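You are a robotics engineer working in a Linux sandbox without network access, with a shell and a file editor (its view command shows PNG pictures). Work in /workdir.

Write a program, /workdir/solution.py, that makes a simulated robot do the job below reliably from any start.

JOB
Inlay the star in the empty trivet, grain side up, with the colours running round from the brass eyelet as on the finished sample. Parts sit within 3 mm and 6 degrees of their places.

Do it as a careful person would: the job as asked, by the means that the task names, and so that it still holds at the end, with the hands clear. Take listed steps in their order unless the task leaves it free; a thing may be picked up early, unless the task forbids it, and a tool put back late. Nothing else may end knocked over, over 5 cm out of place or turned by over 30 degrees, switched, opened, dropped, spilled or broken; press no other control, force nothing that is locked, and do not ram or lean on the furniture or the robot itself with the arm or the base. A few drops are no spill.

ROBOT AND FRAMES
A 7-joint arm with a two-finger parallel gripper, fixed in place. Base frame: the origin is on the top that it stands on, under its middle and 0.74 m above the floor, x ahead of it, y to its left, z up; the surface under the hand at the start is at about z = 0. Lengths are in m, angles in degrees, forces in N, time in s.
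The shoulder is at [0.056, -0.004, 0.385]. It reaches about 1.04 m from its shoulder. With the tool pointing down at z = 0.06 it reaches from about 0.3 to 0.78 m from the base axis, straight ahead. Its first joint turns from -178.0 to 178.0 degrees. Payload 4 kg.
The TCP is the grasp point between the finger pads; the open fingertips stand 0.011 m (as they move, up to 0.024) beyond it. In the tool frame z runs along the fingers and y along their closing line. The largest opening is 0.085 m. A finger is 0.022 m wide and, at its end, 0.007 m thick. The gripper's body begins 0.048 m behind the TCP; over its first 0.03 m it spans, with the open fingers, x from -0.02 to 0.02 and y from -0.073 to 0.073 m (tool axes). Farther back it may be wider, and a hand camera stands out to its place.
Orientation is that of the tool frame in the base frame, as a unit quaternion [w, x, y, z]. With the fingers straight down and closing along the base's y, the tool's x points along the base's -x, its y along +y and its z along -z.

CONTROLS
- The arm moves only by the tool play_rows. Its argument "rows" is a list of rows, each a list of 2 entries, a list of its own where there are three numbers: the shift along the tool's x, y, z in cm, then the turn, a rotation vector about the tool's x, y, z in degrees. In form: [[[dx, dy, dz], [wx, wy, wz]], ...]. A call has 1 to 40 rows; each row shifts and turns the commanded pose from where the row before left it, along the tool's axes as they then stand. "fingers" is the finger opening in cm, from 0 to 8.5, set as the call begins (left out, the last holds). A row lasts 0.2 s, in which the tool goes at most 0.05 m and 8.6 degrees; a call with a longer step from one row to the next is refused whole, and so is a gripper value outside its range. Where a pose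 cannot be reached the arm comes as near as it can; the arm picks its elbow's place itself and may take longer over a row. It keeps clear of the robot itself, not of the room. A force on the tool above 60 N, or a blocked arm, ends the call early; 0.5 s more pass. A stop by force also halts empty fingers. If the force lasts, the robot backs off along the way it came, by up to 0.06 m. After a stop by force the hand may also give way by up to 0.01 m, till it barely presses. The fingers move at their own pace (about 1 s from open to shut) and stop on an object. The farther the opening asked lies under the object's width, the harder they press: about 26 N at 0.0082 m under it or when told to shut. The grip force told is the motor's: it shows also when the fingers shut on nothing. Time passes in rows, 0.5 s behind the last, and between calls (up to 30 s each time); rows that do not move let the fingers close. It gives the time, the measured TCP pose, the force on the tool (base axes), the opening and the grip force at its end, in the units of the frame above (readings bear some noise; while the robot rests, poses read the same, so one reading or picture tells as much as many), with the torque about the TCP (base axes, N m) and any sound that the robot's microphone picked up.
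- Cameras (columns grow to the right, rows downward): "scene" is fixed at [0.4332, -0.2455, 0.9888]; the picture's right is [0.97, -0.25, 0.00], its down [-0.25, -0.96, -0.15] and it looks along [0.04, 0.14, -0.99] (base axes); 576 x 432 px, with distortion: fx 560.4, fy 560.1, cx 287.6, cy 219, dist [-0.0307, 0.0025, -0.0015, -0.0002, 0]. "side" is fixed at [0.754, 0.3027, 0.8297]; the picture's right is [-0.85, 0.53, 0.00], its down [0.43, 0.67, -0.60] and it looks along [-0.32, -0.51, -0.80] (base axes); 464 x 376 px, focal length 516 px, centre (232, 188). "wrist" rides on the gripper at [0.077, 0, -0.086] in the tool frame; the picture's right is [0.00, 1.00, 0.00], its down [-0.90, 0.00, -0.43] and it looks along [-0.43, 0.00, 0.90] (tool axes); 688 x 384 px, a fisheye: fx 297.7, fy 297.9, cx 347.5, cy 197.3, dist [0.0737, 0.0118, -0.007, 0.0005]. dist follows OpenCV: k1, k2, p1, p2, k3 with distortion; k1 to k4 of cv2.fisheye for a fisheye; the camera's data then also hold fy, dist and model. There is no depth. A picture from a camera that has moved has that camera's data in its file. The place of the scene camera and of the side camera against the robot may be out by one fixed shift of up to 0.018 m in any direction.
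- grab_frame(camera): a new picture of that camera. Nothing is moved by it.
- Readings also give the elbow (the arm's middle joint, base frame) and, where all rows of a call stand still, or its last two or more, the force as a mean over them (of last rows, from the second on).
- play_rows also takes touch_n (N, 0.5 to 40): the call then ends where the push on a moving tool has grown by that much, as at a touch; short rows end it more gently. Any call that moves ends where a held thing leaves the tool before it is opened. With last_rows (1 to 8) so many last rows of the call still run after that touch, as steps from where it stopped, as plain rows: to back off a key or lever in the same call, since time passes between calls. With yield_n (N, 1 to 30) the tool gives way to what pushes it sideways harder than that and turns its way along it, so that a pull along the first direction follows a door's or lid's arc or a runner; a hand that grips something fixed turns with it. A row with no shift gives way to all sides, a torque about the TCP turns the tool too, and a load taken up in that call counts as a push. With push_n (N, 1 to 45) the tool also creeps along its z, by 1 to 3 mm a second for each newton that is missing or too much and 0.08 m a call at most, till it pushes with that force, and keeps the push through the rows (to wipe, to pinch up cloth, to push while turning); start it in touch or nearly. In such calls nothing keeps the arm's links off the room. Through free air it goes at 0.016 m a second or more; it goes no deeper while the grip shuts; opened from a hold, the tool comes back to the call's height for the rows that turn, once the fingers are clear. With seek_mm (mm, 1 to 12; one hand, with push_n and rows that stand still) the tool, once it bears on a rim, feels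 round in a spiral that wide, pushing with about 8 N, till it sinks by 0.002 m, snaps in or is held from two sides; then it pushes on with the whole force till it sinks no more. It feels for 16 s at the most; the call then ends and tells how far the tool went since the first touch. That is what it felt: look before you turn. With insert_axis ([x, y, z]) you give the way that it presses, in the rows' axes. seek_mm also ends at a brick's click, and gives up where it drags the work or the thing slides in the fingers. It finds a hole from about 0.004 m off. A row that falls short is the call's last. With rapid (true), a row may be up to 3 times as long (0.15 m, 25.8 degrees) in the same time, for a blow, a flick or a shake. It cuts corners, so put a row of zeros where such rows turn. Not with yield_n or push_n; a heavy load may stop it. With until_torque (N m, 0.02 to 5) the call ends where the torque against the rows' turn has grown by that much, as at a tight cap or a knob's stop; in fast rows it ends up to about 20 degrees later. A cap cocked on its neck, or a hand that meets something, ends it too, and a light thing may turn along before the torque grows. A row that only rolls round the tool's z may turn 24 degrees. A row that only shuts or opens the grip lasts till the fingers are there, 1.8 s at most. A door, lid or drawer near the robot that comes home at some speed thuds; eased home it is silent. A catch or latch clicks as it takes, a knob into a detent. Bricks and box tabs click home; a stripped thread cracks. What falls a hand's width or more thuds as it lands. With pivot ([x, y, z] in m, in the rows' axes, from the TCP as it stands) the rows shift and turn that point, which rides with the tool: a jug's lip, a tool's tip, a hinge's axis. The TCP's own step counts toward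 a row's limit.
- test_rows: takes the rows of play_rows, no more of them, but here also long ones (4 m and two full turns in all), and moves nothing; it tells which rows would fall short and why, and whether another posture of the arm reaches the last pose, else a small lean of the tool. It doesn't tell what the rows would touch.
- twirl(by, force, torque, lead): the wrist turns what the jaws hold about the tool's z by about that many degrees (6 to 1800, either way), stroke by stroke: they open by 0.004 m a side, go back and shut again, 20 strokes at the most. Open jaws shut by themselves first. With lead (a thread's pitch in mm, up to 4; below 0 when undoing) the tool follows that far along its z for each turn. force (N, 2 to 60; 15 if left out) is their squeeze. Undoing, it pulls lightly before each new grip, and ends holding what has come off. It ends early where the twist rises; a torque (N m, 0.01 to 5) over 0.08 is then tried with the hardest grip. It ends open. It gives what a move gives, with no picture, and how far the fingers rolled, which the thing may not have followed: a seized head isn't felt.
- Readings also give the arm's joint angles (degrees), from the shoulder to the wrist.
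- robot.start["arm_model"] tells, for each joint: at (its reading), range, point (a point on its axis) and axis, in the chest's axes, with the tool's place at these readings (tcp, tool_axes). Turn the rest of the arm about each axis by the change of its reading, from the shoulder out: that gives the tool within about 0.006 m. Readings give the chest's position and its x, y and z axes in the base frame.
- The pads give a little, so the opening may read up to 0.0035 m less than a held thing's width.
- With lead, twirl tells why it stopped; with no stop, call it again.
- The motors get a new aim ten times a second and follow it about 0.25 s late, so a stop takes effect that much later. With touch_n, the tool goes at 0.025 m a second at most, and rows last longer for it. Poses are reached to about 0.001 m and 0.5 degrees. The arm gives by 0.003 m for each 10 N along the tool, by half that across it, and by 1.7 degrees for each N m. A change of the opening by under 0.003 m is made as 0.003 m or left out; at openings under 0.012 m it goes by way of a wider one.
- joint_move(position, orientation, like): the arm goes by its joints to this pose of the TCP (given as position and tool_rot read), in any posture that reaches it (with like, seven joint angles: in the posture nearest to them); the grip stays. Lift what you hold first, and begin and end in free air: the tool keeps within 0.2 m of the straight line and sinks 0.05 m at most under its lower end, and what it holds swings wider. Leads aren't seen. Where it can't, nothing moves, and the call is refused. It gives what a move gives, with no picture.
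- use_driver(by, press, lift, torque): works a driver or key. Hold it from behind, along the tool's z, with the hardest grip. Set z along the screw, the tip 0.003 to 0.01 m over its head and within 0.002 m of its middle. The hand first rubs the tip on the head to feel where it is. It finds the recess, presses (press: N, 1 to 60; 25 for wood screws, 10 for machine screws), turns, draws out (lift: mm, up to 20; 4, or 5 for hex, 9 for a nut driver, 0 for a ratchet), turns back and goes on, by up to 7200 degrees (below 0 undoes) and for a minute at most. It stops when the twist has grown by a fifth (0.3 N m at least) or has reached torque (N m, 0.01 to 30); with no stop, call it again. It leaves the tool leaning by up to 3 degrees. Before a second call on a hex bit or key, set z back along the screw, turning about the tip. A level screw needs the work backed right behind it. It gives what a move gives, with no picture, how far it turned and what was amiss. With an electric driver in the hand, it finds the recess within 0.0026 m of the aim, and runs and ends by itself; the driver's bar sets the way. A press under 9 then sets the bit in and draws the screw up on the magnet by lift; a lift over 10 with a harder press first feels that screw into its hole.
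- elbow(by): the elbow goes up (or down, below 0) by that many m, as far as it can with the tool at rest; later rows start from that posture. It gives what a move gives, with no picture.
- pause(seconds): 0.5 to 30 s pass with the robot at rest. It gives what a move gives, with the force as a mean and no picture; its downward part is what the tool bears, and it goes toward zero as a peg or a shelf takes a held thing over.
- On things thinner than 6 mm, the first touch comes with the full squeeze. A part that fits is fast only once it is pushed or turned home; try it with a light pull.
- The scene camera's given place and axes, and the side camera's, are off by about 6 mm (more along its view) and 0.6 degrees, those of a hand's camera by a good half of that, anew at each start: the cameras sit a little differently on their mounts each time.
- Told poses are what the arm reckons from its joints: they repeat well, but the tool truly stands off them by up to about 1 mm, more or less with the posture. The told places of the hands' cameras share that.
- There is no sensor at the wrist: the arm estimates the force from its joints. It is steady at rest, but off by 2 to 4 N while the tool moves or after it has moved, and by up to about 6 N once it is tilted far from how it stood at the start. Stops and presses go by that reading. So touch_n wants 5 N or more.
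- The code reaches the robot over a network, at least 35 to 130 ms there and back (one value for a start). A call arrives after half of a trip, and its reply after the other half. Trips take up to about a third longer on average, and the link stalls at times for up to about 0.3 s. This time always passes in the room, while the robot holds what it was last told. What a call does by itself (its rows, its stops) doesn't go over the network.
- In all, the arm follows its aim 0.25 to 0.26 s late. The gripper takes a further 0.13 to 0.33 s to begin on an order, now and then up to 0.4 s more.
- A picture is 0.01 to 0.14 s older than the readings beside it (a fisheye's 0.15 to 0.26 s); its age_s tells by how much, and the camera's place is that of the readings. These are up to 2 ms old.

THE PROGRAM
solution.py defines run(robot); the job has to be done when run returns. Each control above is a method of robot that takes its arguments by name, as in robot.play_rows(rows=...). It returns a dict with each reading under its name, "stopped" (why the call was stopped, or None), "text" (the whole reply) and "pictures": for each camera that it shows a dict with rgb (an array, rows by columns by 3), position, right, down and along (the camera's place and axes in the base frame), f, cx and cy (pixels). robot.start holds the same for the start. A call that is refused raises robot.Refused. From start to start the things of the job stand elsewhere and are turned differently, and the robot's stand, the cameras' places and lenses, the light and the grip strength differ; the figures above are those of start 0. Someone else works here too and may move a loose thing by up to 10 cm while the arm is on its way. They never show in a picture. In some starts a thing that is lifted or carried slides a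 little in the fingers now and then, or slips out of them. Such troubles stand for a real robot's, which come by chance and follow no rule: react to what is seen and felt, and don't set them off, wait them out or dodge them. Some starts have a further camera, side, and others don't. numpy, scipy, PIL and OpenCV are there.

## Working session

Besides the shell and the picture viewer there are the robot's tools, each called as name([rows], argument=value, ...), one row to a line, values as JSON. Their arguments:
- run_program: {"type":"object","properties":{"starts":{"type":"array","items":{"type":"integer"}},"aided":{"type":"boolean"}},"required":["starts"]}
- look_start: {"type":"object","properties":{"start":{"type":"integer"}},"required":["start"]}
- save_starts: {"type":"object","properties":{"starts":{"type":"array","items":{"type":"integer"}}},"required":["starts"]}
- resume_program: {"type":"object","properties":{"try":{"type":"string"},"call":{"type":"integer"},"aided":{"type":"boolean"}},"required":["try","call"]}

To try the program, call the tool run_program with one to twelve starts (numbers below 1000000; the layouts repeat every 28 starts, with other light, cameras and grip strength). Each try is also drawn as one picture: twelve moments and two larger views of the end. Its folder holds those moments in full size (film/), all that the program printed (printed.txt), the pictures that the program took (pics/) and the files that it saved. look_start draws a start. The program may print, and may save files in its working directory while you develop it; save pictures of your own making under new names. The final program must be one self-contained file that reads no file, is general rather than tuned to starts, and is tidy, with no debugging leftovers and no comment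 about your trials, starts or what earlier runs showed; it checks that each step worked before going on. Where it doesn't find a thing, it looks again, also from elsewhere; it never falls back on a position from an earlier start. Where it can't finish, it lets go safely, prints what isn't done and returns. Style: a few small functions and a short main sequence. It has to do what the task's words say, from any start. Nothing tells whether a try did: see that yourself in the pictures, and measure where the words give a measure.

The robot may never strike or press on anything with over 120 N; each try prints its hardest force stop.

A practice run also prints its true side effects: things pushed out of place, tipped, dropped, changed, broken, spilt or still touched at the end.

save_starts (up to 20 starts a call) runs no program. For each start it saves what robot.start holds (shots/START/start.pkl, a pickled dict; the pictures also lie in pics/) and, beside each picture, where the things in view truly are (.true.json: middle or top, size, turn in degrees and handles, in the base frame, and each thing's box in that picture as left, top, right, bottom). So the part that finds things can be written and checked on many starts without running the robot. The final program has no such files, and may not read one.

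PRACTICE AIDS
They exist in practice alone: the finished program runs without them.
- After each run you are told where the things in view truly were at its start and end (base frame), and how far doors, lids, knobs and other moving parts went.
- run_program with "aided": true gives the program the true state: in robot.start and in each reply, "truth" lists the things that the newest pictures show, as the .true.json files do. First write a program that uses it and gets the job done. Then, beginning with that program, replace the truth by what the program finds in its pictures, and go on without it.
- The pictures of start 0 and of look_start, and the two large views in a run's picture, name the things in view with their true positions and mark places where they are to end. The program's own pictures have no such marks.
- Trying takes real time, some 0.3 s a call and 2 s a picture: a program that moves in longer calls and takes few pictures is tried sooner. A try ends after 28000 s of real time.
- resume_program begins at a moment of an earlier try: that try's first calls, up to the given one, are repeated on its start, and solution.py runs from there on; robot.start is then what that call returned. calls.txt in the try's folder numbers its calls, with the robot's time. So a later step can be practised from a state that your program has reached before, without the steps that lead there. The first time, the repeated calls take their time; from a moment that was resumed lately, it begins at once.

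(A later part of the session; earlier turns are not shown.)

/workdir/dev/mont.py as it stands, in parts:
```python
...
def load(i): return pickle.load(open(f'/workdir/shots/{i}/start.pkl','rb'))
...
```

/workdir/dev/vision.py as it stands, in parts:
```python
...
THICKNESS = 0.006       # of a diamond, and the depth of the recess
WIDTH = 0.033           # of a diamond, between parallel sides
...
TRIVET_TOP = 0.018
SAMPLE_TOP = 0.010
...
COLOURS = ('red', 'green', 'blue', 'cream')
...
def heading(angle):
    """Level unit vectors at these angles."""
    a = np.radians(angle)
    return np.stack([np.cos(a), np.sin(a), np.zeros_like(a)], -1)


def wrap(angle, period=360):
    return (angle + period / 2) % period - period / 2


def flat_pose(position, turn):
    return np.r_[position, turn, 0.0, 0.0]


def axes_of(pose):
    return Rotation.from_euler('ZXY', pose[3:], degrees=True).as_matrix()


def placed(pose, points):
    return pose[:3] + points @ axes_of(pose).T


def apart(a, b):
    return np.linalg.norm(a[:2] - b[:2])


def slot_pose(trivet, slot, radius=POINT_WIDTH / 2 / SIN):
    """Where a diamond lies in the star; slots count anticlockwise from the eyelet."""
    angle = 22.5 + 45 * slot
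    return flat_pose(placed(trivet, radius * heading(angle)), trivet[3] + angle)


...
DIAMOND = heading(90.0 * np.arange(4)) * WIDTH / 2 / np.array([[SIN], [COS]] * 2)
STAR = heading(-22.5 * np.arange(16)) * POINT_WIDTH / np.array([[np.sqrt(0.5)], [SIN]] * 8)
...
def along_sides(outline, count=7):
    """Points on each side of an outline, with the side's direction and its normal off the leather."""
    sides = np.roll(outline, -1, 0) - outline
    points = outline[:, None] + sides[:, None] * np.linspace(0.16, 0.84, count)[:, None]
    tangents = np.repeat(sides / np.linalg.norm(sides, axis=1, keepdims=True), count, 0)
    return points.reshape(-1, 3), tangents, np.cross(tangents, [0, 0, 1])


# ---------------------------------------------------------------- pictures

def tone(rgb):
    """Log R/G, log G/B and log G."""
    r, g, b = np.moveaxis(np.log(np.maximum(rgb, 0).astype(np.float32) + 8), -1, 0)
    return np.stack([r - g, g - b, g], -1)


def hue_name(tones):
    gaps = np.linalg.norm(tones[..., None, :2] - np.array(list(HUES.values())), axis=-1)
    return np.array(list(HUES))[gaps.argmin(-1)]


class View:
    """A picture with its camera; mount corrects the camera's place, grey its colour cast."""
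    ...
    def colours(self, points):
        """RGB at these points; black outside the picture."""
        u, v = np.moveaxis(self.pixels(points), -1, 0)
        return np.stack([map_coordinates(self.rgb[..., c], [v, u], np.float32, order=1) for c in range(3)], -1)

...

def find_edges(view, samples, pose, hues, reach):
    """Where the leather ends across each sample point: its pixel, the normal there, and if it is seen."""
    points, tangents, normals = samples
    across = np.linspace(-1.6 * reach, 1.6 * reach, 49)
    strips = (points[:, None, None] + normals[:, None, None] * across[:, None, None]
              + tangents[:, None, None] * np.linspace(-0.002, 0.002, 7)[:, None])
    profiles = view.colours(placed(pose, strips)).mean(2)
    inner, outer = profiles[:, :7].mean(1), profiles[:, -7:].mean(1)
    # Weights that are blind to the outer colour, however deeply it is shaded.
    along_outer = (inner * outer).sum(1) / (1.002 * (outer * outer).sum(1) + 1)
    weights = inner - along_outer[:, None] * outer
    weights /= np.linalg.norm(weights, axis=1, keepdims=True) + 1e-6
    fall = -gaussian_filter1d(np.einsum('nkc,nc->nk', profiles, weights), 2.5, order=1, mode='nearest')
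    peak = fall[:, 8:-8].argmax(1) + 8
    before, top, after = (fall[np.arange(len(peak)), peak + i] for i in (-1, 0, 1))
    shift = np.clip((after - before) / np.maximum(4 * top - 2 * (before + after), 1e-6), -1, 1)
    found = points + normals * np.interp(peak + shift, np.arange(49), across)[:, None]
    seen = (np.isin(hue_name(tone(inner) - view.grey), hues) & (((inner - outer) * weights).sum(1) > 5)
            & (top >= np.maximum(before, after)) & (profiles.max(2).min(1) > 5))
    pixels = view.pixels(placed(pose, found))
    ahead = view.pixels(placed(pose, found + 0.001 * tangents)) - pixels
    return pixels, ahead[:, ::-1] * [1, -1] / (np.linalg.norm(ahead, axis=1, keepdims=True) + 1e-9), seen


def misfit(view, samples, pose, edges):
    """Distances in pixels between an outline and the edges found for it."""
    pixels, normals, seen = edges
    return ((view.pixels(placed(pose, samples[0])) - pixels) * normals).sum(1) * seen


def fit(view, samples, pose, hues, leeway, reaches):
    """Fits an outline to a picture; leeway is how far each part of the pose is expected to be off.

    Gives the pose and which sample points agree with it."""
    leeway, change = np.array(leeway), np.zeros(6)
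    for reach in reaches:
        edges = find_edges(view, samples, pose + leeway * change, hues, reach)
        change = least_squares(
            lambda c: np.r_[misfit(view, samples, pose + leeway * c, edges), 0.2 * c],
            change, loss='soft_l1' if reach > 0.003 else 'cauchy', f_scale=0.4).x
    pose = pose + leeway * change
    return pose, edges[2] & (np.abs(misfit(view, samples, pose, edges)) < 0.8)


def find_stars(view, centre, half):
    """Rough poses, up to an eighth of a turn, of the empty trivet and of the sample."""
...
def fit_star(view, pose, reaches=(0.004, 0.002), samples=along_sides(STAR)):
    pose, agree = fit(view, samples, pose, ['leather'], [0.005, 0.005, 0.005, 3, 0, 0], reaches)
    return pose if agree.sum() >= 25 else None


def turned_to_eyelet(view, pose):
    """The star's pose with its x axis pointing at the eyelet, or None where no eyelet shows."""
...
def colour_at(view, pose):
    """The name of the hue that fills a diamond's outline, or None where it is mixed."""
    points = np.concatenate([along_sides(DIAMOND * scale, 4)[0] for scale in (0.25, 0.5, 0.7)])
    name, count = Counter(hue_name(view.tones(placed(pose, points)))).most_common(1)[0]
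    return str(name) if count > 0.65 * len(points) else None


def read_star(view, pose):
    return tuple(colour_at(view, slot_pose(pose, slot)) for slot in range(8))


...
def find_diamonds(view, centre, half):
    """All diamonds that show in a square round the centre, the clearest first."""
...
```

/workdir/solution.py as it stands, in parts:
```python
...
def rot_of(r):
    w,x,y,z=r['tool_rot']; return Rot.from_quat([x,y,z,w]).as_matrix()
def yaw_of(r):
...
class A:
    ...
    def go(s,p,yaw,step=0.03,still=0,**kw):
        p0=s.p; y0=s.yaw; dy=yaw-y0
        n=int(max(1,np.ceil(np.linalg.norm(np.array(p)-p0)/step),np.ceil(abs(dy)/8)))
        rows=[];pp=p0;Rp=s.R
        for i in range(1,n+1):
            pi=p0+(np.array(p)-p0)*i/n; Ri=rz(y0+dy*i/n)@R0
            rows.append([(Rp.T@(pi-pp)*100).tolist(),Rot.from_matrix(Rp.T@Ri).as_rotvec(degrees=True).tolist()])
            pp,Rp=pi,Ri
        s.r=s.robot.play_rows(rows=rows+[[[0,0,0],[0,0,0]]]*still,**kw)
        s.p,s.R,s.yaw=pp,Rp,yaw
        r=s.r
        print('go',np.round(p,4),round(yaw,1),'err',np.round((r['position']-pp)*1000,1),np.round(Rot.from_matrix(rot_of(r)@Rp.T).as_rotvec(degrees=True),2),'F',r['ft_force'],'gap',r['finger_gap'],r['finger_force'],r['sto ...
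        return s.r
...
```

```bash
cd /workdir; cat > dev/act.py <<'E'


def fit_diamond(view, piece_colour, pose, leeway, reaches=(0.004, 0.002), sunk=False):
    """The pose of a diamond's top, or None; sides whose wall faces the camera are left out."""
    samples = along_sides(DIAMOND, 9)
    to_camera = (view.position - placed(pose, samples[0])) @ axes_of(pose)
    clean = np.repeat((((to_camera * samples[2]).sum(1) / to_camera[:, 2]).reshape(4, -1).mean(1) < 0.22) | sunk, 9)
    pose, agree = fit(view, [a[clean] for a in samples], pose, [piece_colour], leeway, reaches)
    note('   fit', piece_colour, pose * [1000, 1000, 1000, 1, 1, 1], agree.reshape(-1, 9).sum(1))
    sides = (agree.reshape(-1, 9).sum(1) >= 3).sum()
    return pose if sides >= 3 and colour_at(view, pose) == piece_colour else None


# ---------------------------------------------------------------- the arm

CLEAR_Z = 0.33          # fingertips above everything on the table
SURVEY_Z = 0.25
CARRY_Z = 0.040
GRIP_DEPTH = 0.003      # how far the fingertips reach down a diamond's sides
OPEN, SHUT, LOOSE = 4.6, 2.5, 3.9   # finger openings in cm
PAD_HALF = 0.011
STILL = [[0, 0, 0], [0, 0, 0]]


class Trouble(Exception):
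    """A step did not work."""


def tool_axes(yaw, lean):
    """Fingers down with the camera behind them as seen along yaw; lean swings them to the camera's side."""
    return Rotation.from_euler('ZY', [yaw, 180 + lean], degrees=True).as_matrix()


class Arm:
    """Moves the fingertips: x and y of their middle, z of their lowest corner."""

    def __init__(self, robot):
        self.robot = robot
        self.finger = 0.0234    # from the TCP to the fingertips, opened to a diamond's width
        self.mount, self.grey = np.zeros(6), None
        model = robot.start['arm_model']
        joints = np.array(model['point']) + robot.start['chest position']
        self.shoulder = np.r_[joints[0, :2], joints[1, 2]]
        self.span = np.linalg.norm(joints[[3, 5]] - joints[[1, 3]], axis=1).sum() - 0.02
        self.hand = np.linalg.norm(np.subtract(model['tcp'], model['point'][5])) + self.finger
        self.reading = robot.start
        self.yaw = self.bearing(robot.start['position']) + 180 + robot.start['joint angles'][6]
        self.take_measured_pose()

    def bearing(self, point):
        return np.degrees(np.arctan2(point[1] - self.shoulder[1], point[0] - self.shoulder[0]))

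    def take_measured_pose(self):
        w, x, y, z = self.reading['tool_rot']
        self.tcp, self.axes = np.array(self.reading['position']), Rotation.from_quat([x, y, z, w]).as_matrix()
        self.yaw += wrap(np.degrees(np.arctan2(-self.axes[0, 1], self.axes[1, 1])) - self.yaw)
        self.lean = np.degrees(np.arcsin(self.axes[2, 0]))

    def tcp_to_tip(self, axes):
        return self.finger * axes[:, 2] - [0, 0, PAD_HALF * abs(axes[2, 0])]

    @property
    def tip(self):
        return self.tcp + self.tcp_to_tip(self.axes)

    def move(self, tip, yaw=None, lean=None, step=0.03, settle=False, **options):
        """Goes there in a straight line; tells whether the move ran to its end."""
        start = np.r_[self.tip, self.yaw, self.lean]
        way = np.r_[tip[:3], self.yaw if yaw is None else yaw, self.lean if lean is None else lean] - start
        count = int(max(np.linalg.norm(way[:3]) / step, np.linalg.norm(way[3:]) / 8)) + 1
        rows = []
        for state in start + way * np.linspace(0, 1, count + 1)[1:, None]:
            axes = tool_axes(*state[3:])
            tcp = state[:3] - self.tcp_to_tip(axes)
            rows.append([((tcp - self.tcp) @ self.axes * 100).tolist(),
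                         Rotation.from_matrix(self.axes.T @ axes).as_rotvec(degrees=True).tolist()])
            self.tcp, self.axes, (self.yaw, self.lean) = tcp, axes, state[3:]
        rows += [STILL] * 4 * settle
        for first in range(0, len(rows), 40):
            self.reading = self.robot.play_rows(rows=rows[first:first + 40], **options)
            if self.reading['stopped']:
                note('   stopped:', self.reading['stopped'])
                self.reading = self.robot.pause(seconds=0.5)
                self.yaw = start[3] + way[3] / 2
                self.take_measured_pose()
                return False
        if settle:
            note('   err', (self.reading['position'] - self.tcp) * 1000, 'F', self.reading['ft_force'])
            self.tcp = np.array(self.reading['position'])
        return True

    def to_height(self, z, **options):
        return self.move(np.r_[self.tip[:2], z], **options)

    def fingers(self, opening):
        self.reading = self.robot.play_rows(rows=[STILL] * 2, fingers=opening)

    def holding(self):
        return self.reading['finger_gap'] > WIDTH - 0.004

    def look(self):
        return View(self.robot.grab_frame(camera='wrist')['pictures']['wrist'], self.mount, self.grey)

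    def lean_to_reach(self, point, yaw):
        """The least lean with which the fingertips reach the point, or None."""
        for lean in range(0, 21):
            if np.linalg.norm(point[:3] - self.hand * tool_axes(yaw, lean)[:, 2] - self.shoulder) < self.span:
                return lean
        return None

    def within_range(self, yaw, point):
        """That yaw, in the full turn that the last joint covers at this point."""
        return self.bearing(point) + (yaw - self.bearing(point)) % 360

    def feel_height(self, expected):
        """The height of what lies under the fingertips, or None."""
        self.to_height(expected + 0.007)
        if self.to_height(expected - 0.005, step=0.001, touch_n=6):
            return None
        self.to_height(self.tip[2] - 0.002, settle=True)
        return self.tip[2]


# ---------------------------------------------------------------- looking round

def fixed_views(robot):
    return [View(robot.grab_frame(camera=name)['pictures'][name])
            for name in robot.start['pictures'] if name != 'wrist']


def locate_trivet(arm):
    """The trivet's rough place."""
    ahead = np.array([0.45, 0.0])
    for bearing in (None, -25, 25, 0):
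        if bearing is None:
            views = [View(picture) for picture in arm.robot.start['pictures'].values()]
        else:
            arm.move(0.5 * heading(bearing) + [0, 0, CLEAR_Z], bearing + 90, settle=True)
            views = [arm.look()] + fixed_views(arm.robot)
        for view in views:
            pose = find_stars(view, ahead, 0.65).get('trivet')
            if pose is not None and fit_star(view, pose, (0.006, 0.004)) is not None:
                return pose
    raise Trouble('the empty trivet was not found')


def views_from_above(arm, place, height, count):
    """Wrist pictures from over a place, with the hand turned through half a turn."""
    yaws = arm.bearing(place) + np.linspace(90, 270, count)
    views = []
    for yaw in yaws[::1 if arm.yaw < yaws.mean() else -1]:
        arm.move(np.r_[place[:2], height], yaw, 0, settle=True, fingers=8.5)
        views.append(arm.look())
    return views


def calibrate(arm, views, rough):
    """Finds the wrist camera's true place on the hand from views of the trivet; gives the trivet's pose."""
    samples = along_sides(STAR)
    sightings = []
    for view in views:
        pose = find_stars(view, rough, 0.16).get('trivet')
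        pose = None if pose is None else fit_star(view, pose, (0.006, 0.003, 0.002))
        pose = None if pose is None else turned_to_eyelet(view, pose)
        note('  sighting', pose)
        if pose is not None:
            sightings.append((view.picture, pose))
    turns = [pose[3] for _, pose in sightings]
    if len(sightings) < 3 or np.abs(wrap(np.subtract(turns, turns[0]))).max() > 5:
        raise Trouble('the trivet and its eyelet were not seen clearly')
    edges = [find_edges(View(picture, grey=arm.grey), samples, pose, ['leather'], 0.002) for picture, pose in sightings]
    first = flat_pose([*sightings[-1][1][:2], TRIVET_TOP], turns[-1])
    mount_leeway, pose_leeway = np.repeat([0.004, 0.3], 3), np.array([0.02, 0.02, 0, 3, 0, 0])

    def residuals(change):
        return np.concatenate([3 * change] + [
            misfit(View(picture, mount_leeway * change[:6], arm.grey), samples, first + pose_leeway * change[6:], found)
            for (picture, _), found in zip(sightings, edges)])

    result = least_squares(residuals, np.zeros(12), loss='soft_l1')
    arm.mount = mount_leeway * result.x[:6]
    note('mount', arm.mount[:3] * 1000, arm.mount[3:], 'res', np.median(abs(result.fun)), 'grey', arm.grey)
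    return first + pose_leeway * result.x[6:]


def measure_fingers(arm, trivet):
    """Touches the trivet's rim to learn how far the fingertips reach."""
    spot = placed(trivet, 0.075 * heading(180.0))
    arm.move(np.r_[spot[:2], CARRY_Z], arm.within_range(trivet[3] + 180, spot), fingers=WIDTH * 100)
    height = arm.feel_height(TRIVET_TOP)
    rim = fit_star(arm.look(), trivet)
    arm.to_height(CARRY_Z)
    if height is None or rim is None or abs(height - rim[2]) > 0.003:
        raise Trouble('the trivet was not felt where it was seen')
    note('finger', height, rim[2])
    arm.finger += height - rim[2]


def survey(views, trivet):
    """The sample's colour order (or None) and the diamonds outside the sample."""
    readings, samples, pieces = Counter(), [], []
    for view in views:
        pose = find_stars(view, trivet, 0.55).get('sample')
        if pose is not None and apart(pose, trivet) > 0.1:
            samples.append(pose)
            pose = fit_star(view, np.r_[pose[:2], SAMPLE_TOP, pose[3:]], (0.006, 0.004))
            pose = None if pose is None else turned_to_eyelet(view, pose)
            if pose is not None:
                readings[read_star(view, pose)] += 1
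    for view in views:
        for piece in find_diamonds(view, trivet[:3], 0.48):
            known = any(p.colour == piece.colour and apart(p.pose, piece.pose) < 0.03 for p in pieces)
            if not known and all(apart(piece.pose, pose) > 0.09 for pose in samples):
                pieces.append(piece)
    note('readings', readings)
    for p in pieces: note('  ', p.colour, p.pose[:4], p.score)
    orders = [order for order, votes in readings.most_common() if votes >= 2 and set(order) <= set(COLOURS)]
    return (orders[0] if orders else None), pieces


# ---------------------------------------------------------------- handling the diamonds

def choose_grip(arm, pose, slot, middle):
    """The hand's yaw and lean on a diamond, and its yaw against the diamond's long axis."""
    options = []
    for skew in (-22.5, 22.5):
        for half_turn in (0, 180):
            yaw = arm.within_range(pose[3] + skew + half_turn, pose)
            lean = arm.lean_to_reach(pose[:3] + [0, 0, 0.05], yaw)
            if lean is not None:
                cramped = sum(max(0, 40 - abs(wrap(y - arm.bearing(p)))) for y, p in ((yaw, pose), (slot[3] + skew, slot)))
                outward = heading(yaw)[:2] @ (middle[:2] - pose[:2])
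                turning = abs(yaw - arm.within_range(slot[3] + skew, slot))
                options.append((10 * lean + cramped + 400 * max(outward, 0) + turning / 10, yaw, lean, skew))
    if not options:
        raise Trouble('a diamond lies out of reach')
    return min(options)[1:]


def pick(arm, piece, slot, middle):
    """Takes a diamond by the upper half of two parallel sides; gives its pose against the fingertips."""
    pose = piece.pose
    yaw, lean, skew = choose_grip(arm, pose, slot, middle)
    note('pick', piece.colour, pose[:4], 'yaw', yaw, 'lean', lean)
    arm.move(pose[:3] + [0, 0, 0.055], yaw, lean, settle=True, fingers=OPEN)
    view = arm.look()
    near = [p for p in find_diamonds(view, pose[:3], 0.09) if p.colour == piece.colour and apart(p.pose, pose) < 0.04]
    pose = fit_diamond(view, piece.colour, near[0].pose, [0.004, 0.004, 0.004, 4, 0, 0], (0.005, 0.003, 0.002)) if near else None
    if pose is None:
        raise Trouble('the diamond is not there')
    yaw += wrap(pose[3] + skew - yaw, 180)
    shift = -0.0003 * lean * heading(yaw)
    arm.move(pose[:3] + shift + [0, 0, 0.008], yaw, step=0.02, settle=True)
    pose = fit_diamond(arm.look(), piece.colour, pose, [0.003, 0.003, 0.002, 3, 0, 0])
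    if pose is None:
        raise Trouble('the diamond is no longer there')
    arm.move(pose[:3] + shift - [0, 0, GRIP_DEPTH + 0.0001 * lean], step=0.005, settle=True)
    arm.fingers(SHUT)
    note('  gap', arm.reading['finger_gap'], arm.reading['finger_force'], 'depth', pose[2] - arm.tip[2])
    if not arm.holding():
        raise Trouble('the fingers missed the diamond')
    offset = (pose[:3] - arm.tip) @ tool_axes(arm.yaw, 0) * [1, 0, 1]
    arm.to_height(CARRY_Z, step=0.01)
    return offset, skew


def insert(arm, colour, trivet, number, offset, skew):
    slot = slot_pose(trivet, number)
    yaw = arm.within_range(slot[3] + skew, slot)
    arm.move(np.r_[slot[:2], CARRY_Z], yaw)
    held = flat_pose(arm.tip + tool_axes(yaw, 0) @ offset, yaw - skew)
    arm.move(arm.tip + slot[:3] + [0, 0, THICKNESS + 0.003] - held[:3], step=0.01, settle=True)
    for attempt in range(5):
        view = arm.look()
        star = fit_star(view, trivet)
        expected = flat_pose(arm.tip + tool_axes(arm.yaw, 0) @ offset, arm.yaw - skew)
        held = fit_diamond(view, colour, expected, [0.003, 0.001, 0.001, 2, 0, 0])
        if held is None or star is None or not arm.holding():
            raise Trouble('the diamond slipped')
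        fit_diamond(view, colour, expected, [0.003, 0.001, 0.001, 2, 3, 3], sunk=True)
        error = slot_pose(star, number) - held
        error[3] = wrap(error[3], 180)
        note('  star', (star - trivet)[:4] * [1000, 1000, 1000, 1], 'inhand', (held - expected)[:3] @ tool_axes(arm.yaw, 0) * 1000, (held - expected)[3], 'error', error[:4] * [1000, 1000, 1000, 1])
        if np.linalg.norm(error[:2]) < 0.0005 and abs(error[3]) < 0.6:
            break
        arm.move(arm.tip + np.r_[error[:2], 0], arm.yaw + error[3], settle=True)
    target = star[2] + 0.0006
    arm.move(np.r_[arm.tip[:2] + error[:2], target], step=0.002, settle=True)
    note('  down', (arm.tip[2] - target) * 1000)
    arm.fingers(LOOSE)
    arm.to_height(CARRY_Z, step=0.01, settle=True)
    view = arm.look()
    star = fit_star(view, trivet)
    slot = slot_pose(star, number)
    laid = fit_diamond(view, colour, slot, [0.002, 0.002, 0.002, 2, 0, 0], sunk=True)
    note('  LAID', None if laid is None else (np.r_[(laid - slot)[:3] @ axes_of(slot) * 1000, (laid - slot)[3]]))


def run(robot):
    arm = Arm(robot)
    arm.to_height(max(CLEAR_Z, arm.tip[2]))
    rough = locate_trivet(arm)
    arm.move(np.r_[rough[:2], CLEAR_Z])
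    high = views_from_above(arm, rough, SURVEY_Z, 2)
    arm.grey = high[0].grey
    trivet = calibrate(arm, high + views_from_above(arm, rough, 0.07, 3), rough)
    note('trivet', trivet)
    order, pieces = survey([View(v.picture, arm.mount, arm.grey) for v in high] + fixed_views(robot), trivet)
    measure_fingers(arm, trivet)
    pieces = [p for p in pieces if p.score > 0.16]
    middle = np.mean([p.pose[:2] for p in pieces], 0)
    for number, colour in enumerate(order):
        piece = max((p for p in pieces if p.colour == colour), key=lambda p: p.score)
        pieces = [p for p in pieces if p is not piece]
        try:
            insert(arm, colour, trivet, number, *pick(arm, piece, slot_pose(trivet, number), middle))
        except Trouble as trouble:
            note('TROUBLE', trouble)
            arm.fingers(OPEN)
            arm.to_height(0.08)
    views_from_above(arm, trivet, 0.1, 1)
E
cat > dev/debug.py <<'E'


def note(*a):
    print(*[np.round(x, 4 if np.abs(x).max() < 1 else 2).tolist() if isinstance(x, (np.ndarray, float, np.floating)) else x for x in a])


_run = run


def run(robot):
    import pickle
    log = []

    class Proxy:
        start, Refused = robot.start, robot.Refused

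        def __getattr__(self, name):
            def call(**kw):
                r = getattr(robot, name)(**kw)
                log.append((name, kw, dict(r)))
                return r
            return call
    try:
        _run(Proxy())
    finally:
        pickle.dump((dict(robot.start), log), open('log.pkl', 'wb'))
E
cat > dev/build.sh <<'E'
cd /workdir; cat dev/vision.py dev/act.py dev/debug.py > solution.py
E
sh dev/build.sh; python3 -c "
import solution as s, numpy as np
print(s.tool_axes(0,0).round(3)); print(s.tool_axes(0,10).round(3))"
```

```text
[[-1.  0.  0.]
 [ 0.  1.  0.]
 [-0.  0. -1.]]
[[-0.985  0.    -0.174]
 [ 0.     1.     0.   ]
 [ 0.174  0.    -0.985]]
```

run_program(starts=[0])

```text
start 0: the program ran to its end; ended at 154 s after 86 calls; force stops 0; side effects: none; picture: runs/006_start0/film.png
truly, at the start (base frame, m): leather diamond middle [0.605, -0.291, 0.016], turned 22.0 degrees; leather diamond middle [0.517, -0.023, 0.016], turned 113.0 degrees; leather diamond middle [0.74, -0.157, 0.016], turned 22.0 degrees; leather diamond middle [0.635, -0.046, 0.016], turned 113.0 degrees; leather diamond middle [0.563, 0.024, 0.016], turned 113.0 degrees; leather diamond middle [0.673, -0.224, 0.016], turned 22.0 degrees; leather diamond middle [0.588, -0.093, 0.016], turned 113.0 degrees; leather diamond middle [0.538, -0.357, 0.016], turned 22.0 degrees; leather trivet middle [0.435, -0.18, 0.013], turned 45.0 degrees; cap nut middle [0.124, -0.305, 0.01], turned -45.0 degrees; leather washer middle [0.079, -0.259, 0.004], turned -135.0 degrees; leather washer middle [0.079, -0.35, 0.004], turned -135.0 degrees; long inlay rest middle [0.639, -0.257, 0.007], turned 45.0 degrees; leaflet middle [0.112, -0.551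, 0.133], turned -135.0 degrees; leather washer middle [0.033, -0.305, 0.004], turned -135.0 degrees; finished sample middle [0.274, 0.022, 0.005], turned 44.0 degrees
truly, at the end (base frame, m): leather diamond middle [0.604, -0.29, 0.016], turned 22.0 degrees; leather diamond middle [0.517, -0.022, 0.016], turned 113.0 degrees; leather diamond middle [0.744, -0.16, 0.016], turned 24.0 degrees; leather diamond middle [0.634, -0.046, 0.016], turned 112.0 degrees; leather diamond middle [0.562, 0.024, 0.016], turned 114.0 degrees; leather diamond middle [0.673, -0.224, 0.016], turned 22.0 degrees; leather diamond middle [0.418, -0.185, 0.015], turned -168.0 degrees; leather diamond middle [0.538, -0.357, 0.016], turned 22.0 degrees; leather trivet middle [0.435, -0.18, 0.013], turned 45.0 degrees; short inlay rest middle [0.576, -0.034, 0.007], turned 45.0 degrees; long inlay rest middle [0.639, -0.257, 0.007], turned 45.0 degrees; finished sample middle [0.274, 0.022, 0.005], turned 44.0 degrees; cap nut middle [0.124, -0.305, 0.01], turned -45.0 degrees; leather washer middle [0.079, -0.259, 0.004], turned -135.0 degrees; leather washer middle [0.079, -0.35, 0.004], turned -135.0 degrees; leather washer middle [0.033, -0.214, 0.004], turned -135.0 degrees
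0691, 0.098] F [0.6, 0.6, -0.6]
  gap 0.032 19.3 depth 0.0029
   stopped: stopped in row 12: the held thing left the tool; the commanded pose is now the measured one
   err [0.2394, 0.2947, 0.605] F [2.2, 1.0, 0.5]
   fit green [393.62, -197.0, 27.61, 202.96, 0.0, 0.0] [0, 0, 0]
TROUBLE the diamond slipped
pick cream [0.52, -0.02, 0.02, 114.0] yaw 136.5 lean 0
   err [0.0145, 0.1173, -0.3535] F [0.8, 0.3, -1.6]
   fit cream [519.22, -25.32, 27.21, 113.36, 0.0, 0.0] [9, 1, 9]
TROUBLE the diamond is not there
pick red [0.6, -0.29, 0.02, 24.0] yaw 226.5 lean 0
   err [-0.2855, 0.0173, -0.4535] F [1.4, 1.8, -1.3]
   fit red [604.82, -290.3, 22.23, 22.15, 0.0, 0.0] [9, 9, 9]
   err [0.1799, 0.3974, 0.2215] F [1.3, 0.7, 0.7]
   fit red [605.26, -289.83, 22.82, 22.34, 0.0, 0.0] [9, 9, 9]
   err [0.4405, -0.6716, 0.2298] F [1.5, 0.0, 0.2]
  gap 0.0257 0.3 depth 0.0028
TROUBLE the fingers missed the diamond
pick blue [0.63, -0.04, 0.02, 108.0] yaw 130.5 lean 0
   err [-0.1855, 0.6173, -0.2535] F [2.3, 0.6, -0.2]
   fit blue [635.14, -47.24, 23.96, 113.25, 0.0, 0.0] [9, 9, 8, 9]
   err [-0.337, 0.1379, -0.112] F [0.5, -0.1, 0.1]
   fit blue [635.61, -47.36, 23.71, 113.26, 0.0, 0.0] [9, 9, 9]
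   err [0.2944, -0.2389, 0.7365] F [0.5, 0.9, -0.8]
  gap 0.0257 0.0 depth 0.0023
TROUBLE the fingers missed the diamond
pick green [0.74, -0.16, 0.02, 24.0] yaw 46.5 lean 0
   err [0.01, -0.18, -1.15] F [1.1, 1.4, 0.8]
   fit green [739.55, -157.39, 21.46, 22.25, 0.0, 0.0] [9, 9, 9]
   err [0.0533, -0.0073, 0.0837] F [1.1, 0.3, -0.2]
   fit green [739.48, -157.3, 21.81, 22.2, 0.0, 0.0] [9, 9, 9]
   err [-0.5797, 0.0975, 0.4363] F [1.4, 1.3, -0.1]
  gap 0.0257 0.1 depth 0.0026
TROUBLE the fingers missed the diamond
pick cream [0.67, -0.22, 0.02, 18.0] yaw 40.5 lean 0
   err [0.3145, -0.2827, 0.3465] F [1.8, 1.4, 0.5]
   fit cream [670.08, -227.8, 33.62, 20.84, 0.0, 0.0] [9, 7, 8, 7]
   err [-0.7846, -0.1042, 0.1304] F [0.9, 1.1, 0.3]
   fit cream [669.03, -229.9, 32.78, 22.18, 0.0, 0.0] [9, 0, 9]
TROUBLE the diamond is no longer there
pick red [0.56, 0.03, 0.02, 114.0] yaw 136.5 lean 0
   err [0.8145, 0.5173, -0.2535] F [1.4, 0.0, -0.1]
   fit red [564.19, 23.44, 23.61, 113.2, 0.0, 0.0] [9, 9, 9]
   err [-0.2857, -0.0367, -0.361] F [1.8, 1.0, 0.4]
   fit red [563.55, 23.51, 22.55, 113.02, 0.0, 0.0] [9, 9, 9]
   err [0.2498, -0.2068, 0.4015] F [1.7, 0.8, 0.8]
  gap 0.0257 0.3 depth 0.0026
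TROUBLE the fingers missed the diamond
   err [-0.4855, 0.4173, -0.2535] F [1.4, 1.3, -0.9]
```

```bash
cd /workdir; head -60 runs/006_start0/printed.txt | cut -c1-200 | grep -v "^   err"; cat > dev/lg.py <<'E'
import pickle,sys,cv2,numpy as np
sys.path.insert(0,'/workdir')
def pics(run):
    st,log=pickle.load(open(f'/workdir/runs/{run}/log.pkl','rb')); out=[]; last=st
    for i,(n,kw,r) in enumerate(log):
        if n=='grab_frame':
            if kw['camera']=='wrist': out.append((i+1,r['pictures']['wrist'],last))
        else: last=r
    return out
if __name__=='__main__':
    P=pics(sys.argv[1]); idx=eval(sys.argv[2]); sc=float(sys.argv[3]); cols=int(sys.argv[4]); crop=len(sys.argv)>5; ims=[]
    for i in idx:
        im=P[i][1]['rgb'][:,:,::-1]
        if crop: im=im[70:330,200:500]
        im=cv2.resize(im,None,fx=sc,fy=sc,interpolation=cv2.INTER_CUBIC); cv2.putText(im,f'{i} c{P[i][0]}',(5,20),0,.6,(0,255,255),2); ims.append(im)
    while len(ims)%cols: ims.append(ims[0]*0)
    cv2.imwrite('/workdir/view/l.png',np.vstack([np.hstack(ims[i:i+cols]) for i in range(0,len(ims),cols)])); print(len(P))
E
python3 dev/lg.py 006_start0 "range(6,18)" 1.2 4 c
```

```text
  sighting [0.44, -0.18, 0.01, 135.02, 0.0, 0.0]
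  sighting [0.43, -0.18, 0.01, 135.07, 0.0, 0.0]
  sighting [0.43, -0.18, 0.01, 135.14, 0.0, 0.0]
  sighting [0.43, -0.18, 0.01, 135.03, 0.0, 0.0]
  sighting [0.44, -0.18, 0.01, 135.07, 0.0, 0.0]
mount [0.41, 2.12, -9.72] [-0.2812, 0.2415, 0.0397] res 0.253 grey [0.0, 0.009999999776482582, 5.110000133514404]
trivet [0.43, -0.18, 0.02, 135.11, 0.0, 0.0]
readings Counter({('blue', 'green', 'cream', 'red', 'blue', 'green', 'cream', 'red'): 3})
   red [0.6, -0.29, 0.02, 24.0] 0.6157000064849854
   red [0.56, 0.03, 0.02, 114.0] 0.5264000296592712
   green [0.59, -0.09, 0.02, 114.0] 0.4108999967575073
   blue [0.54, -0.36, 0.02, 24.0] 0.4066999852657318
   green [0.74, -0.16, 0.02, 24.0] 0.3910999894142151
   cream [0.52, -0.02, 0.02, 114.0] 0.3555999994277954
   blue [0.63, -0.04, 0.02, 108.0] 0.32679998874664307
   cream [0.67, -0.22, 0.02, 18.0] 0.23919999599456787
   red [-0.04, -0.3, 0.02, 24.0] 0.1890999972820282
   stopped: stopped in row 13: the force on the tool changed by as much as was asked; the commanded pose now lies on the row's line, as far along as the tool got
finger 0.0172 0.0193
pick blue [0.54, -0.36, 0.02, 24.0] yaw 181.5 lean 0
   fit blue [538.16, -357.25, 23.43, 22.15, 0.0, 0.0] [9, 9, 9]
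   fit blue [538.89, -357.17, 23.63, 22.03, 0.0, 0.0] [9, 9, 9]
  gap 0.0257 0.3 depth 0.0033
TROUBLE the fingers missed the diamond
pick green [0.59, -0.09, 0.02, 114.0] yaw 91.5 lean 0
   fit green [587.84, -94.7, 23.41, 112.5, 0.0, 0.0] [9, 9, 9, 9]
   fit green [588.07, -93.03, 21.35, 113.37, 0.0, 0.0] [9, 9, 9]
  gap 0.032 19.3 depth 0.0029
   stopped: stopped in row 12: the held thing left the tool; the commanded pose is now the measured one
   fit green [393.62, -197.0, 27.61, 202.96, 0.0, 0.0] [0, 0, 0]
TROUBLE the diamond slipped
pick cream [0.52, -0.02, 0.02, 114.0] yaw 136.5 lean 0
   fit cream [519.22, -25.32, 27.21, 113.36, 0.0, 0.0] [9, 1, 9]
TROUBLE the diamond is not there
pick red [0.6, -0.29, 0.02, 24.0] yaw 226.5 lean 0
   fit red [604.82, -290.3, 22.23, 22.15, 0.0, 0.0] [9, 9, 9]
   fit red [605.26, -289.83, 22.82, 22.34, 0.0, 0.0] [9, 9, 9]
  gap 0.0257 0.3 depth 0.0028
TROUBLE the fingers missed the diamond
pick blue [0.63, -0.04, 0.02, 108.0] yaw 130.5 lean 0
   fit blue [635.14, -47.24, 23.96, 113.25, 0.0, 0.0] [9, 9, 8, 9]
23
```

View /workdir/view/l.png

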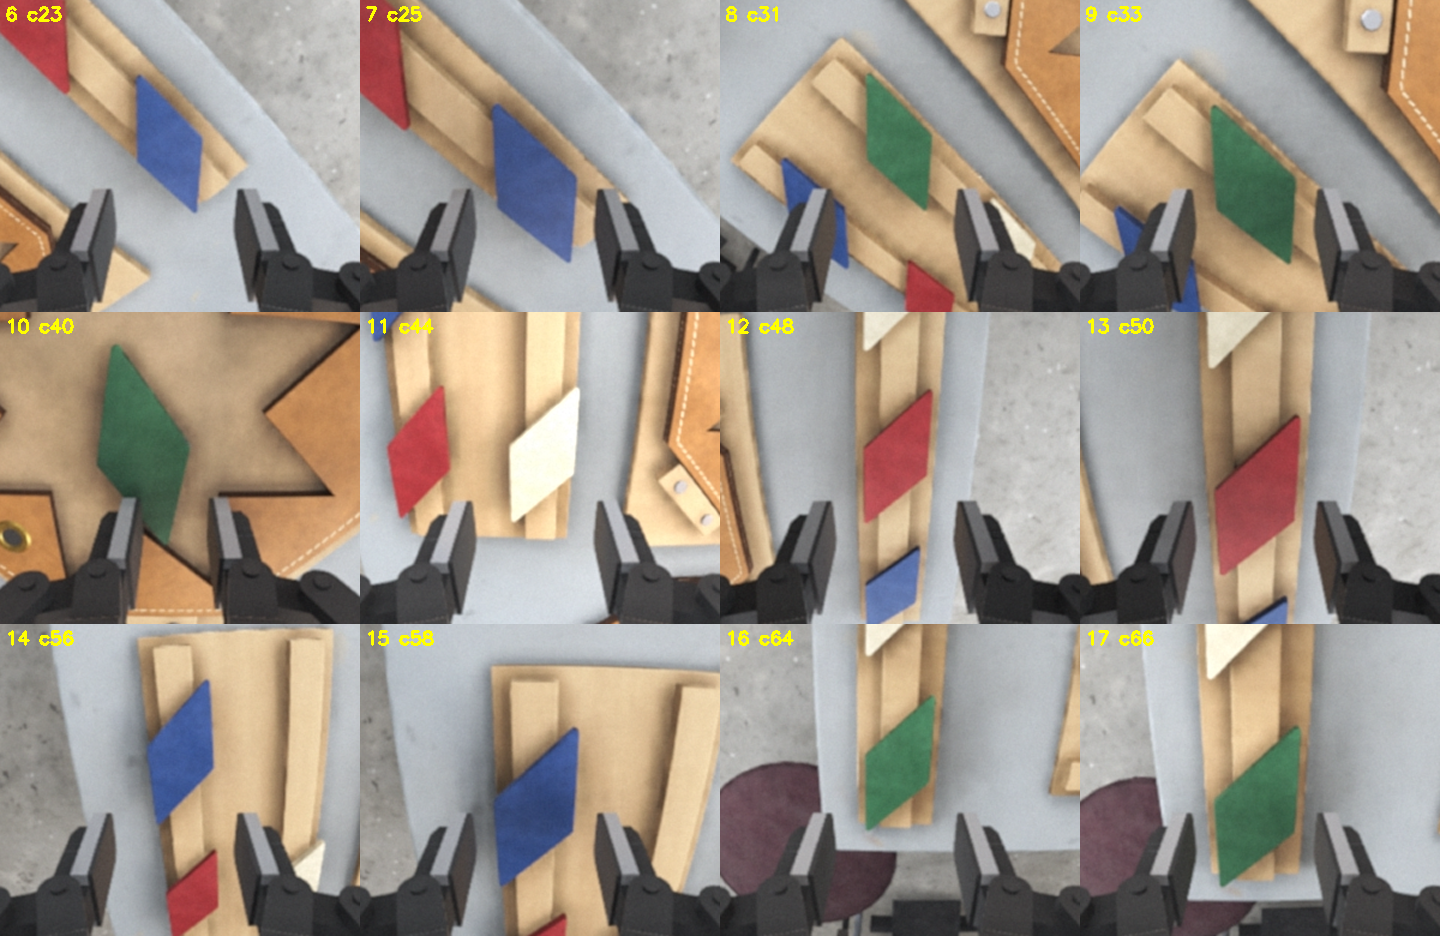

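```bash
cd /workdir; python3 - <<'E'
import re
s=open('dev/vision.py').read()
a=s.index("def find_edges"); b=s.index("def misfit")
s=s[:a]+'''def find_edges(view, samples, pose, hue, reach):
    """Where the leather ends across each sample point: its pixel, the normal there, and if it is seen."""
    points, tangents, normals = samples
    across = np.linspace(-1.6 * reach, 1.6 * reach, 49)
    strips = (points[:, None, None] + normals[:, None, None] * across[:, None, None]
              + tangents[:, None, None] * np.linspace(-0.002, 0.002, 7)[:, None])
    profiles = view.colours(placed(pose, strips)).mean(2)
    signal = profiles @ CONTRASTS[hue]
    fall = -gaussian_filter1d(signal, 2.5, order=1, mode='nearest')
    peak = fall[:, 8:-8].argmax(1) + 8
    rows = np.arange(len(peak))
    before, top, after = (fall[rows, peak + i] for i in (-1, 0, 1))
    shift = np.clip((after - before) / np.maximum(4 * top - 2 * (before + after), 1e-6), -1, 1)
    found = points + normals * np.interp(peak + shift, np.arange(49), across)[:, None]
    seen = ((hue_name(tone(profiles[:, :7].mean(1)) - view.grey) == hue) & (profiles.max(2).min(1) > 5)
            & (signal[rows, peak - 8] - signal[rows, peak + 8] > 10) & (top >= np.maximum(before, after)))
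    pixels = view.pixels(placed(pose, found))
    ahead = view.pixels(placed(pose, found + 0.001 * tangents)) - pixels
    return pixels, ahead[:, ::-1] * [1, -1] / (np.linalg.norm(ahead, axis=1, keepdims=True) + 1e-9), seen


'''+s[b:]
s=s.replace("hues, leeway","hue, leeway").replace("change, hues, reach","change, hue, reach").replace("['leather']","'leather'")
s=s.replace("\nPiece =","""CONTRASTS = {'red': (1, -1, 0), 'green': (-1, 1, 0), 'blue': (-1, 0, 1), 'cream': (0, 0.5, 0.5),
             'leather': (1, 0, -1)}  # RGB weights under which a thing outshines what borders on it

Piece =""")
open('dev/vision.py','w').write(s)
s=open('dev/act.py').read()
s=s.replace("['leather']","'leather'").replace("[piece_colour]","piece_colour")
open('dev/act.py','w').write(s)
s=open('dev/debug.py').read()
s=s.replace("np.round(x, 4 if np.abs(x).max() < 1 else 2).tolist()","np.round(np.float64(x), 4 if np.abs(np.ravel(x)[:3]).max() < 1 else 2).tolist()")
open('dev/debug.py','w').write(s)
E
sh dev/build.sh; cat > dev/an3.py <<'E'
from lg import *
import solution as S
from solution import *
P=pics('006_start0')
class A: pass
a=A(); V=[View(p[1]) for p in P[:5]]; a.grey=V[0].grey; V=[View(p[1],grey=a.grey) for p in P[:5]]
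T=calibrate(a,V,np.array([.435,-.18,.018])); note(T)
for p in P[:6]: note(fit_star(View(p[1],a.mount,a.grey),T)*[1000,1000,1000,1,1,1])
for i,p,r in P[6:-1]:
    v=View(p,a.mount,a.grey); D=find_diamonds(v,np.r_[r['position'][:2],.019],.07)
    if D: print(i,round(r['position'][2],3),end=''); fit_diamond(v,D[0].colour,D[0].pose,[.004,.004,.004,4,0,0],(.005,.003,.002))
E
python3 dev/an3.py
```

```text
  sighting [0.436, -0.1811, 0.0132, 135.0183, 0.0, 0.0]
  sighting [0.4325, -0.1794, 0.0139, 135.0665, 0.0, 0.0]
  sighting [0.4332, -0.1802, 0.0118, 135.1212, 0.0, 0.0]
  sighting [0.4346, -0.1788, 0.0121, 135.0721, 0.0, 0.0]
  sighting [0.4357, -0.1801, 0.0119, 135.0936, 0.0, 0.0]
mount [0.42, 2.0, -5.63] [-0.0478, 0.2377, 0.0411] res 0.1597 grey [0.0, 0.01, 5.11]
[0.4345, -0.1802, 0.018, 135.1065, 0.0, 0.0]
[434.17, -180.58, 19.15, 135.06, 0.0, 0.0]
[434.35, -179.92, 19.97, 135.1, 0.0, 0.0]
[434.52, -180.25, 17.83, 135.13, 0.0, 0.0]
[434.58, -180.08, 18.11, 135.09, 0.0, 0.0]
[434.45, -180.04, 17.81, 135.12, 0.0, 0.0]
[435.13, -180.81, 17.55, 135.16, 0.0, 0.0]
23 0.092   fit blue [537.0, -357.26, 19.03, 22.23, 0.0, 0.0] [9.0, 9.0, 9.0]
25 0.053   fit blue [537.62, -357.16, 19.37, 22.12, 0.0, 0.0] [9.0, 9.0, 9.0]
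31 0.093   fit green [587.78, -93.86, 19.74, 112.55, 0.0, 0.0] [9.0, 9.0, 9.0, 9.0]
33 0.052   fit green [588.06, -92.5, 18.04, 113.09, 0.0, 0.0] [9.0, 9.0, 9.0]
40 0.046   fit green [418.39, -184.86, 18.89, 11.58, 0.0, 0.0] [9.0, 6.0, 9.0, 9.0]
44 0.094   fit red [562.87, 22.72, 20.13, 112.65, 0.0, 0.0] [9.0, 9.0, 9.0, 9.0]
48 0.094   fit red [604.08, -291.2, 17.57, 22.17, 0.0, 0.0] [9.0, 9.0, 9.0]
50 0.052   fit red [604.55, -290.6, 18.66, 22.39, 0.0, 0.0] [9.0, 9.0, 9.0]
56 0.094   fit blue [634.61, -46.57, 19.85, 113.32, 0.0, 0.0] [9.0, 9.0, 9.0, 9.0]
58 0.053   fit blue [634.48, -46.24, 19.05, 113.16, 0.0, 0.0] [9.0, 9.0, 9.0]
64 0.093   fit green [740.06, -156.78, 17.73, 22.16, 0.0, 0.0] [9.0, 9.0, 9.0]
66 0.051   fit green [740.29, -156.41, 17.67, 22.15, 0.0, 0.0] [9.0, 9.0, 9.0]
72 0.095   fit red [604.24, -289.11, 18.84, 21.96, 0.0, 0.0] [9.0, 5.0, 2.0, 9.0]
74 0.063   fit green [744.68, -158.56, 16.61, 23.73, 0.0, 0.0] [9.0, 9.0, 9.0]
78 0.094   fit red [563.54, 24.02, 19.58, 113.16, 0.0, 0.0] [9.0, 9.0, 9.0]
80 0.052   fit red [562.67, 24.33, 18.3, 112.93, 0.0, 0.0] [9.0, 9.0, 9.0]
```

```bash
cd /workdir; python3 - <<'E'
s=open('dev/act.py').read()
s=s.replace('''        self.to_height(expected + 0.007)
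        if self.to_height(expected - 0.005, step=0.001, touch_n=6):
            return None
        self.to_height(self.tip[2] - 0.002, settle=True)
        return self.tip[2]
''','''        self.move(spot[:3] + [0, 0, 0.007], yaw, step=0.015, settle=True, fingers=gap)
        if self.to_height(spot[2] - 0.005, step=0.001, touch_n=6):
            return None
        self.to_height(self.tip[2] - 0.002, settle=True)
        return self.tip[2]
''').replace("def feel_height(self, expected):","def feel_height(self, spot, yaw=None, gap=1.6):")
s=s.replace('''spot), fingers=WIDTH * 100)
    height = arm.feel_height(TRIVET_TOP)
''','''spot))
    for gap in (0, 1.6, 2.0, 3.2, 3.9, 4.6, 3.2, 1.6):
        note('GAP', gap, arm.feel_height(spot, gap=gap), arm.reading['finger_gap'], fit_star(arm.look(), trivet)[2])
    height = arm.feel_height(spot)
''').replace("arm.finger += height - rim[2]","arm.finger += height - rim[2]\n    note(arm.finger)")
s=s.replace('''    arm.move(pose[:3] + shift + [0, 0, 0.008], yaw, step=0.02, settle=True)
    pose = fit_diamond(arm.look(), piece.colour, pose, [0.003, 0.003, 0.002, 3, 0, 0])
''','''    top = arm.feel_height(pose, yaw)
    note('  top', top)
    pose[2] = top
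    arm.move(pose[:3] + shift + [0, 0, 0.006], settle=True, fingers=OPEN)
    pose = fit_diamond(arm.look(), piece.colour, pose, [0.003, 0.003, 0, 3, 0, 0])
''').replace("GRIP_DEPTH + 0.0001 * lean]","GRIP_DEPTH + 0.0009 + 0.0001 * lean]")
s=s.replace("held = fit_diamond(view, colour, expected, [0.003, 0.001, 0.001, 2, 0, 0])","held = fit_diamond(view, colour, expected, [0.003, 0.001, 0, 2, 0, 0])")
s=s.replace("fit_diamond(view, colour, expected, [0.003, 0.001, 0.001, 2, 3, 3], sunk=True)","fit_diamond(view, colour, expected, [0.003, 0.001, 0.002, 2, 0, 0])")
s=s.replace("        error[3] = wrap(error[3], 180)\n","        error[3] = wrap(error[3], 180)\n        error[:3] += BIAS[number] * heading(slot[3] + BIASDIR[number]) / 1000\n")
s=s.replace("target = star[2] + 0.0006","target = star[2] + 0.0006 - 0.0009")
s=s.replace("class Trouble","BIAS=[1,1.5,2,2.5,0,0,0,0]; BIASDIR=[67.5,-67.5,67.5,67.5,0,0,0,0]\nclass Trouble")
s=s.replace("for number, colour in enumerate(order):","for number, colour in [(k,order[k]) for k in (0,2,4,6,5,7,1,3)]:")
s=s.replace("BIAS=[1,1.5,2,2.5,0,0,0,0]; BIASDIR=[67.5,-67.5,67.5,67.5,0,0,0,0]","BIAS=[1,0,1.5,0,2,0,2.5,0]; BIASDIR=[67.5,0,-67.5,0,67.5,0,67.5,0]")
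open('dev/act.py','w').write(s)
E
sh dev/build.sh
```

```text
(no output)
```

run_program(starts=[0])

```text
start 0: the program crashed; ended at 219 s after 129 calls; force stops 0; side effects: star diamond5 is still touched; picture: runs/007_start0/film.png
truly, at the start (base frame, m): leather diamond middle [0.605, -0.291, 0.016], turned 22.0 degrees; leather diamond middle [0.517, -0.023, 0.016], turned 113.0 degrees; leather diamond middle [0.74, -0.157, 0.016], turned 22.0 degrees; leather diamond middle [0.635, -0.046, 0.016], turned 113.0 degrees; leather diamond middle [0.563, 0.024, 0.016], turned 113.0 degrees; leather diamond middle [0.673, -0.224, 0.016], turned 22.0 degrees; leather diamond middle [0.588, -0.093, 0.016], turned 113.0 degrees; leather diamond middle [0.538, -0.357, 0.016], turned 22.0 degrees; leather trivet middle [0.435, -0.18, 0.013], turned 45.0 degrees; cap nut middle [0.124, -0.305, 0.01], turned -45.0 degrees; leather washer middle [0.079, -0.259, 0.004], turned -135.0 degrees; leather washer middle [0.079, -0.35, 0.004], turned -135.0 degrees; long inlay rest middle [0.639, -0.257, 0.007], turned 45.0 degrees; leaflet middle [0.112, -0.551, 0.133], turned -135.0 degrees; leather washer middle [0.033, -0.305, 0.004], turned -135.0 degrees; finished sample middle [0.274, 0.022, 0.005], turned 44.0 degrees
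truly, at the end (base frame, m): leather diamond middle [0.605, -0.291, 0.016], turned 22.0 degrees; leather diamond middle [0.416, -0.222, 0.015], turned -112.0 degrees; leather diamond middle [0.74, -0.157, 0.016], turned 22.0 degrees; leather diamond middle [0.477, -0.197, 0.018], turned -24.0 degrees; leather diamond middle [0.564, 0.024, 0.016], turned 113.0 degrees; leather diamond middle [0.673, -0.224, 0.016], turned 22.0 degrees; leather diamond middle [0.588, -0.093, 0.016], turned 113.0 degrees; leather diamond middle [0.392, -0.164, 0.015], turned -23.0 degrees; long inlay rest middle [0.639, -0.257, 0.007], turned 45.0 degrees; short inlay rest middle [0.576, -0.034, 0.007], turned 45.0 degrees; leather trivet middle [0.434, -0.181, 0.013], turned 45.0 degrees
0.7519] F [1.9, 0.5, -0.4]
   stopped: stopped in row 13: the force on the tool changed by as much as was asked; the commanded pose now lies on the row's line, as far along as the tool got
   err [0.09, 0.09, 1.9] F [-0.3, 1.0, 2.4]
  top 0.0189
   err [-0.79, -0.1, -2.0] F [1.3, 1.3, -0.9]
   fit blue [633.93, -45.86, 18.91, 113.07, 0.0, 0.0] [9.0, 9.0, 9.0]
   err [0.2011, 0.433, 0.2] F [1.2, 2.1, 0.1]
  gap 0.032 19.8 depth 0.0037
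   err [0.3158, -0.0214, 0.3053] F [1.0, 0.9, -0.8]
   fit blue [476.57, -197.12, 27.31, -20.78, 0.0, 0.0] [9.0, 7.0, 5.0]
   fit blue [481.0, -197.02, 22.88, -22.01, 0.0, 0.0] [9.0, 8.0, 8.0]
  star [-0.5718, -0.3279, -0.1551, -0.0187] inhand [-0.6688, -0.0185, 0.0] 1.64 error [-0.15, 1.11, -9.46, -1.65]
   err [0.3499, -0.3127, -0.5] F [1.7, 0.8, -0.1]
   fit blue [476.56, -196.23, 26.81, -22.68, 0.0, 0.0] [9.0, 7.0, 5.0]
   fit blue [481.31, -196.26, 22.06, -24.0, 0.0, 0.0] [9.0, 9.0, 8.0]
  star [-0.6945, -0.5138, -0.3082, -0.0152] inhand [-0.4648, 0.0804, 0.0] 1.38 error [-0.27, 0.04, -9.11, 0.26]
   err [-0.03, -0.04, 2.21] F [0.4, 0.3, 3.8]
  down 2.21
   err [-0.4, 0.0, -1.99] F [0.6, 0.7, -0.8]
   fit blue [473.85, -196.96, 25.8, 337.08, 0.0, 0.0] [8.0, 9.0, 8.0, 9.0]
  LAID [-1.27, 0.17, 7.69, -0.49]
pick cream [0.6725, -0.2241, 0.018, 24.0] yaw 46.5 lean 0
   err [0.0861, -0.2572, -0.1743] F [2.0, 1.7, -0.3]
   fit cream [671.99, -223.8, 20.66, 22.26, 0.0, 0.0] [9.0, 9.0, 9.0]
   err [-0.3895, 0.104, -0.339] F [1.4, 0.7, -0.5]
  top None
Traceback (most recent call last):
  File "solution.py", line 613, in run
    _run(Proxy())
    ~~~~^^^^^^^^^
  File "solution.py", line 584, in run
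    insert(arm, colour, trivet, number, *pick(arm, piece, slot_pose(trivet, number), middle))
                                         ~~~~^^^^^^^^^^^^^^^^^^^^^^^^^^^^^^^^^^^^^^^^^^^^^^^
  File "solution.py", line 520, in pick
    arm.move(pose[:3] + shift + [0, 0, 0.006], settle=True, fingers=OPEN)
    ~~~~~~~~^^^^^^^^^^^^^^^^^^^^^^^^^^^^^^^^^^^^^^^^^^^^^^^^^^^^^^^^^^^^^
  File "solution.py", line 331, in move
    count = int(max(np.linalg.norm(way[:3]) / step, np.linalg.norm(way[3:]) / 8)) + 1
            ~~~^^^^^^^^^^^^^^^^^^^^^^^^^^^^^^^^^^^^^^^^^^^^^^^^^^^^^^^^^^^^^^^^^^
ValueError: cannot convert float NaN to integer
```

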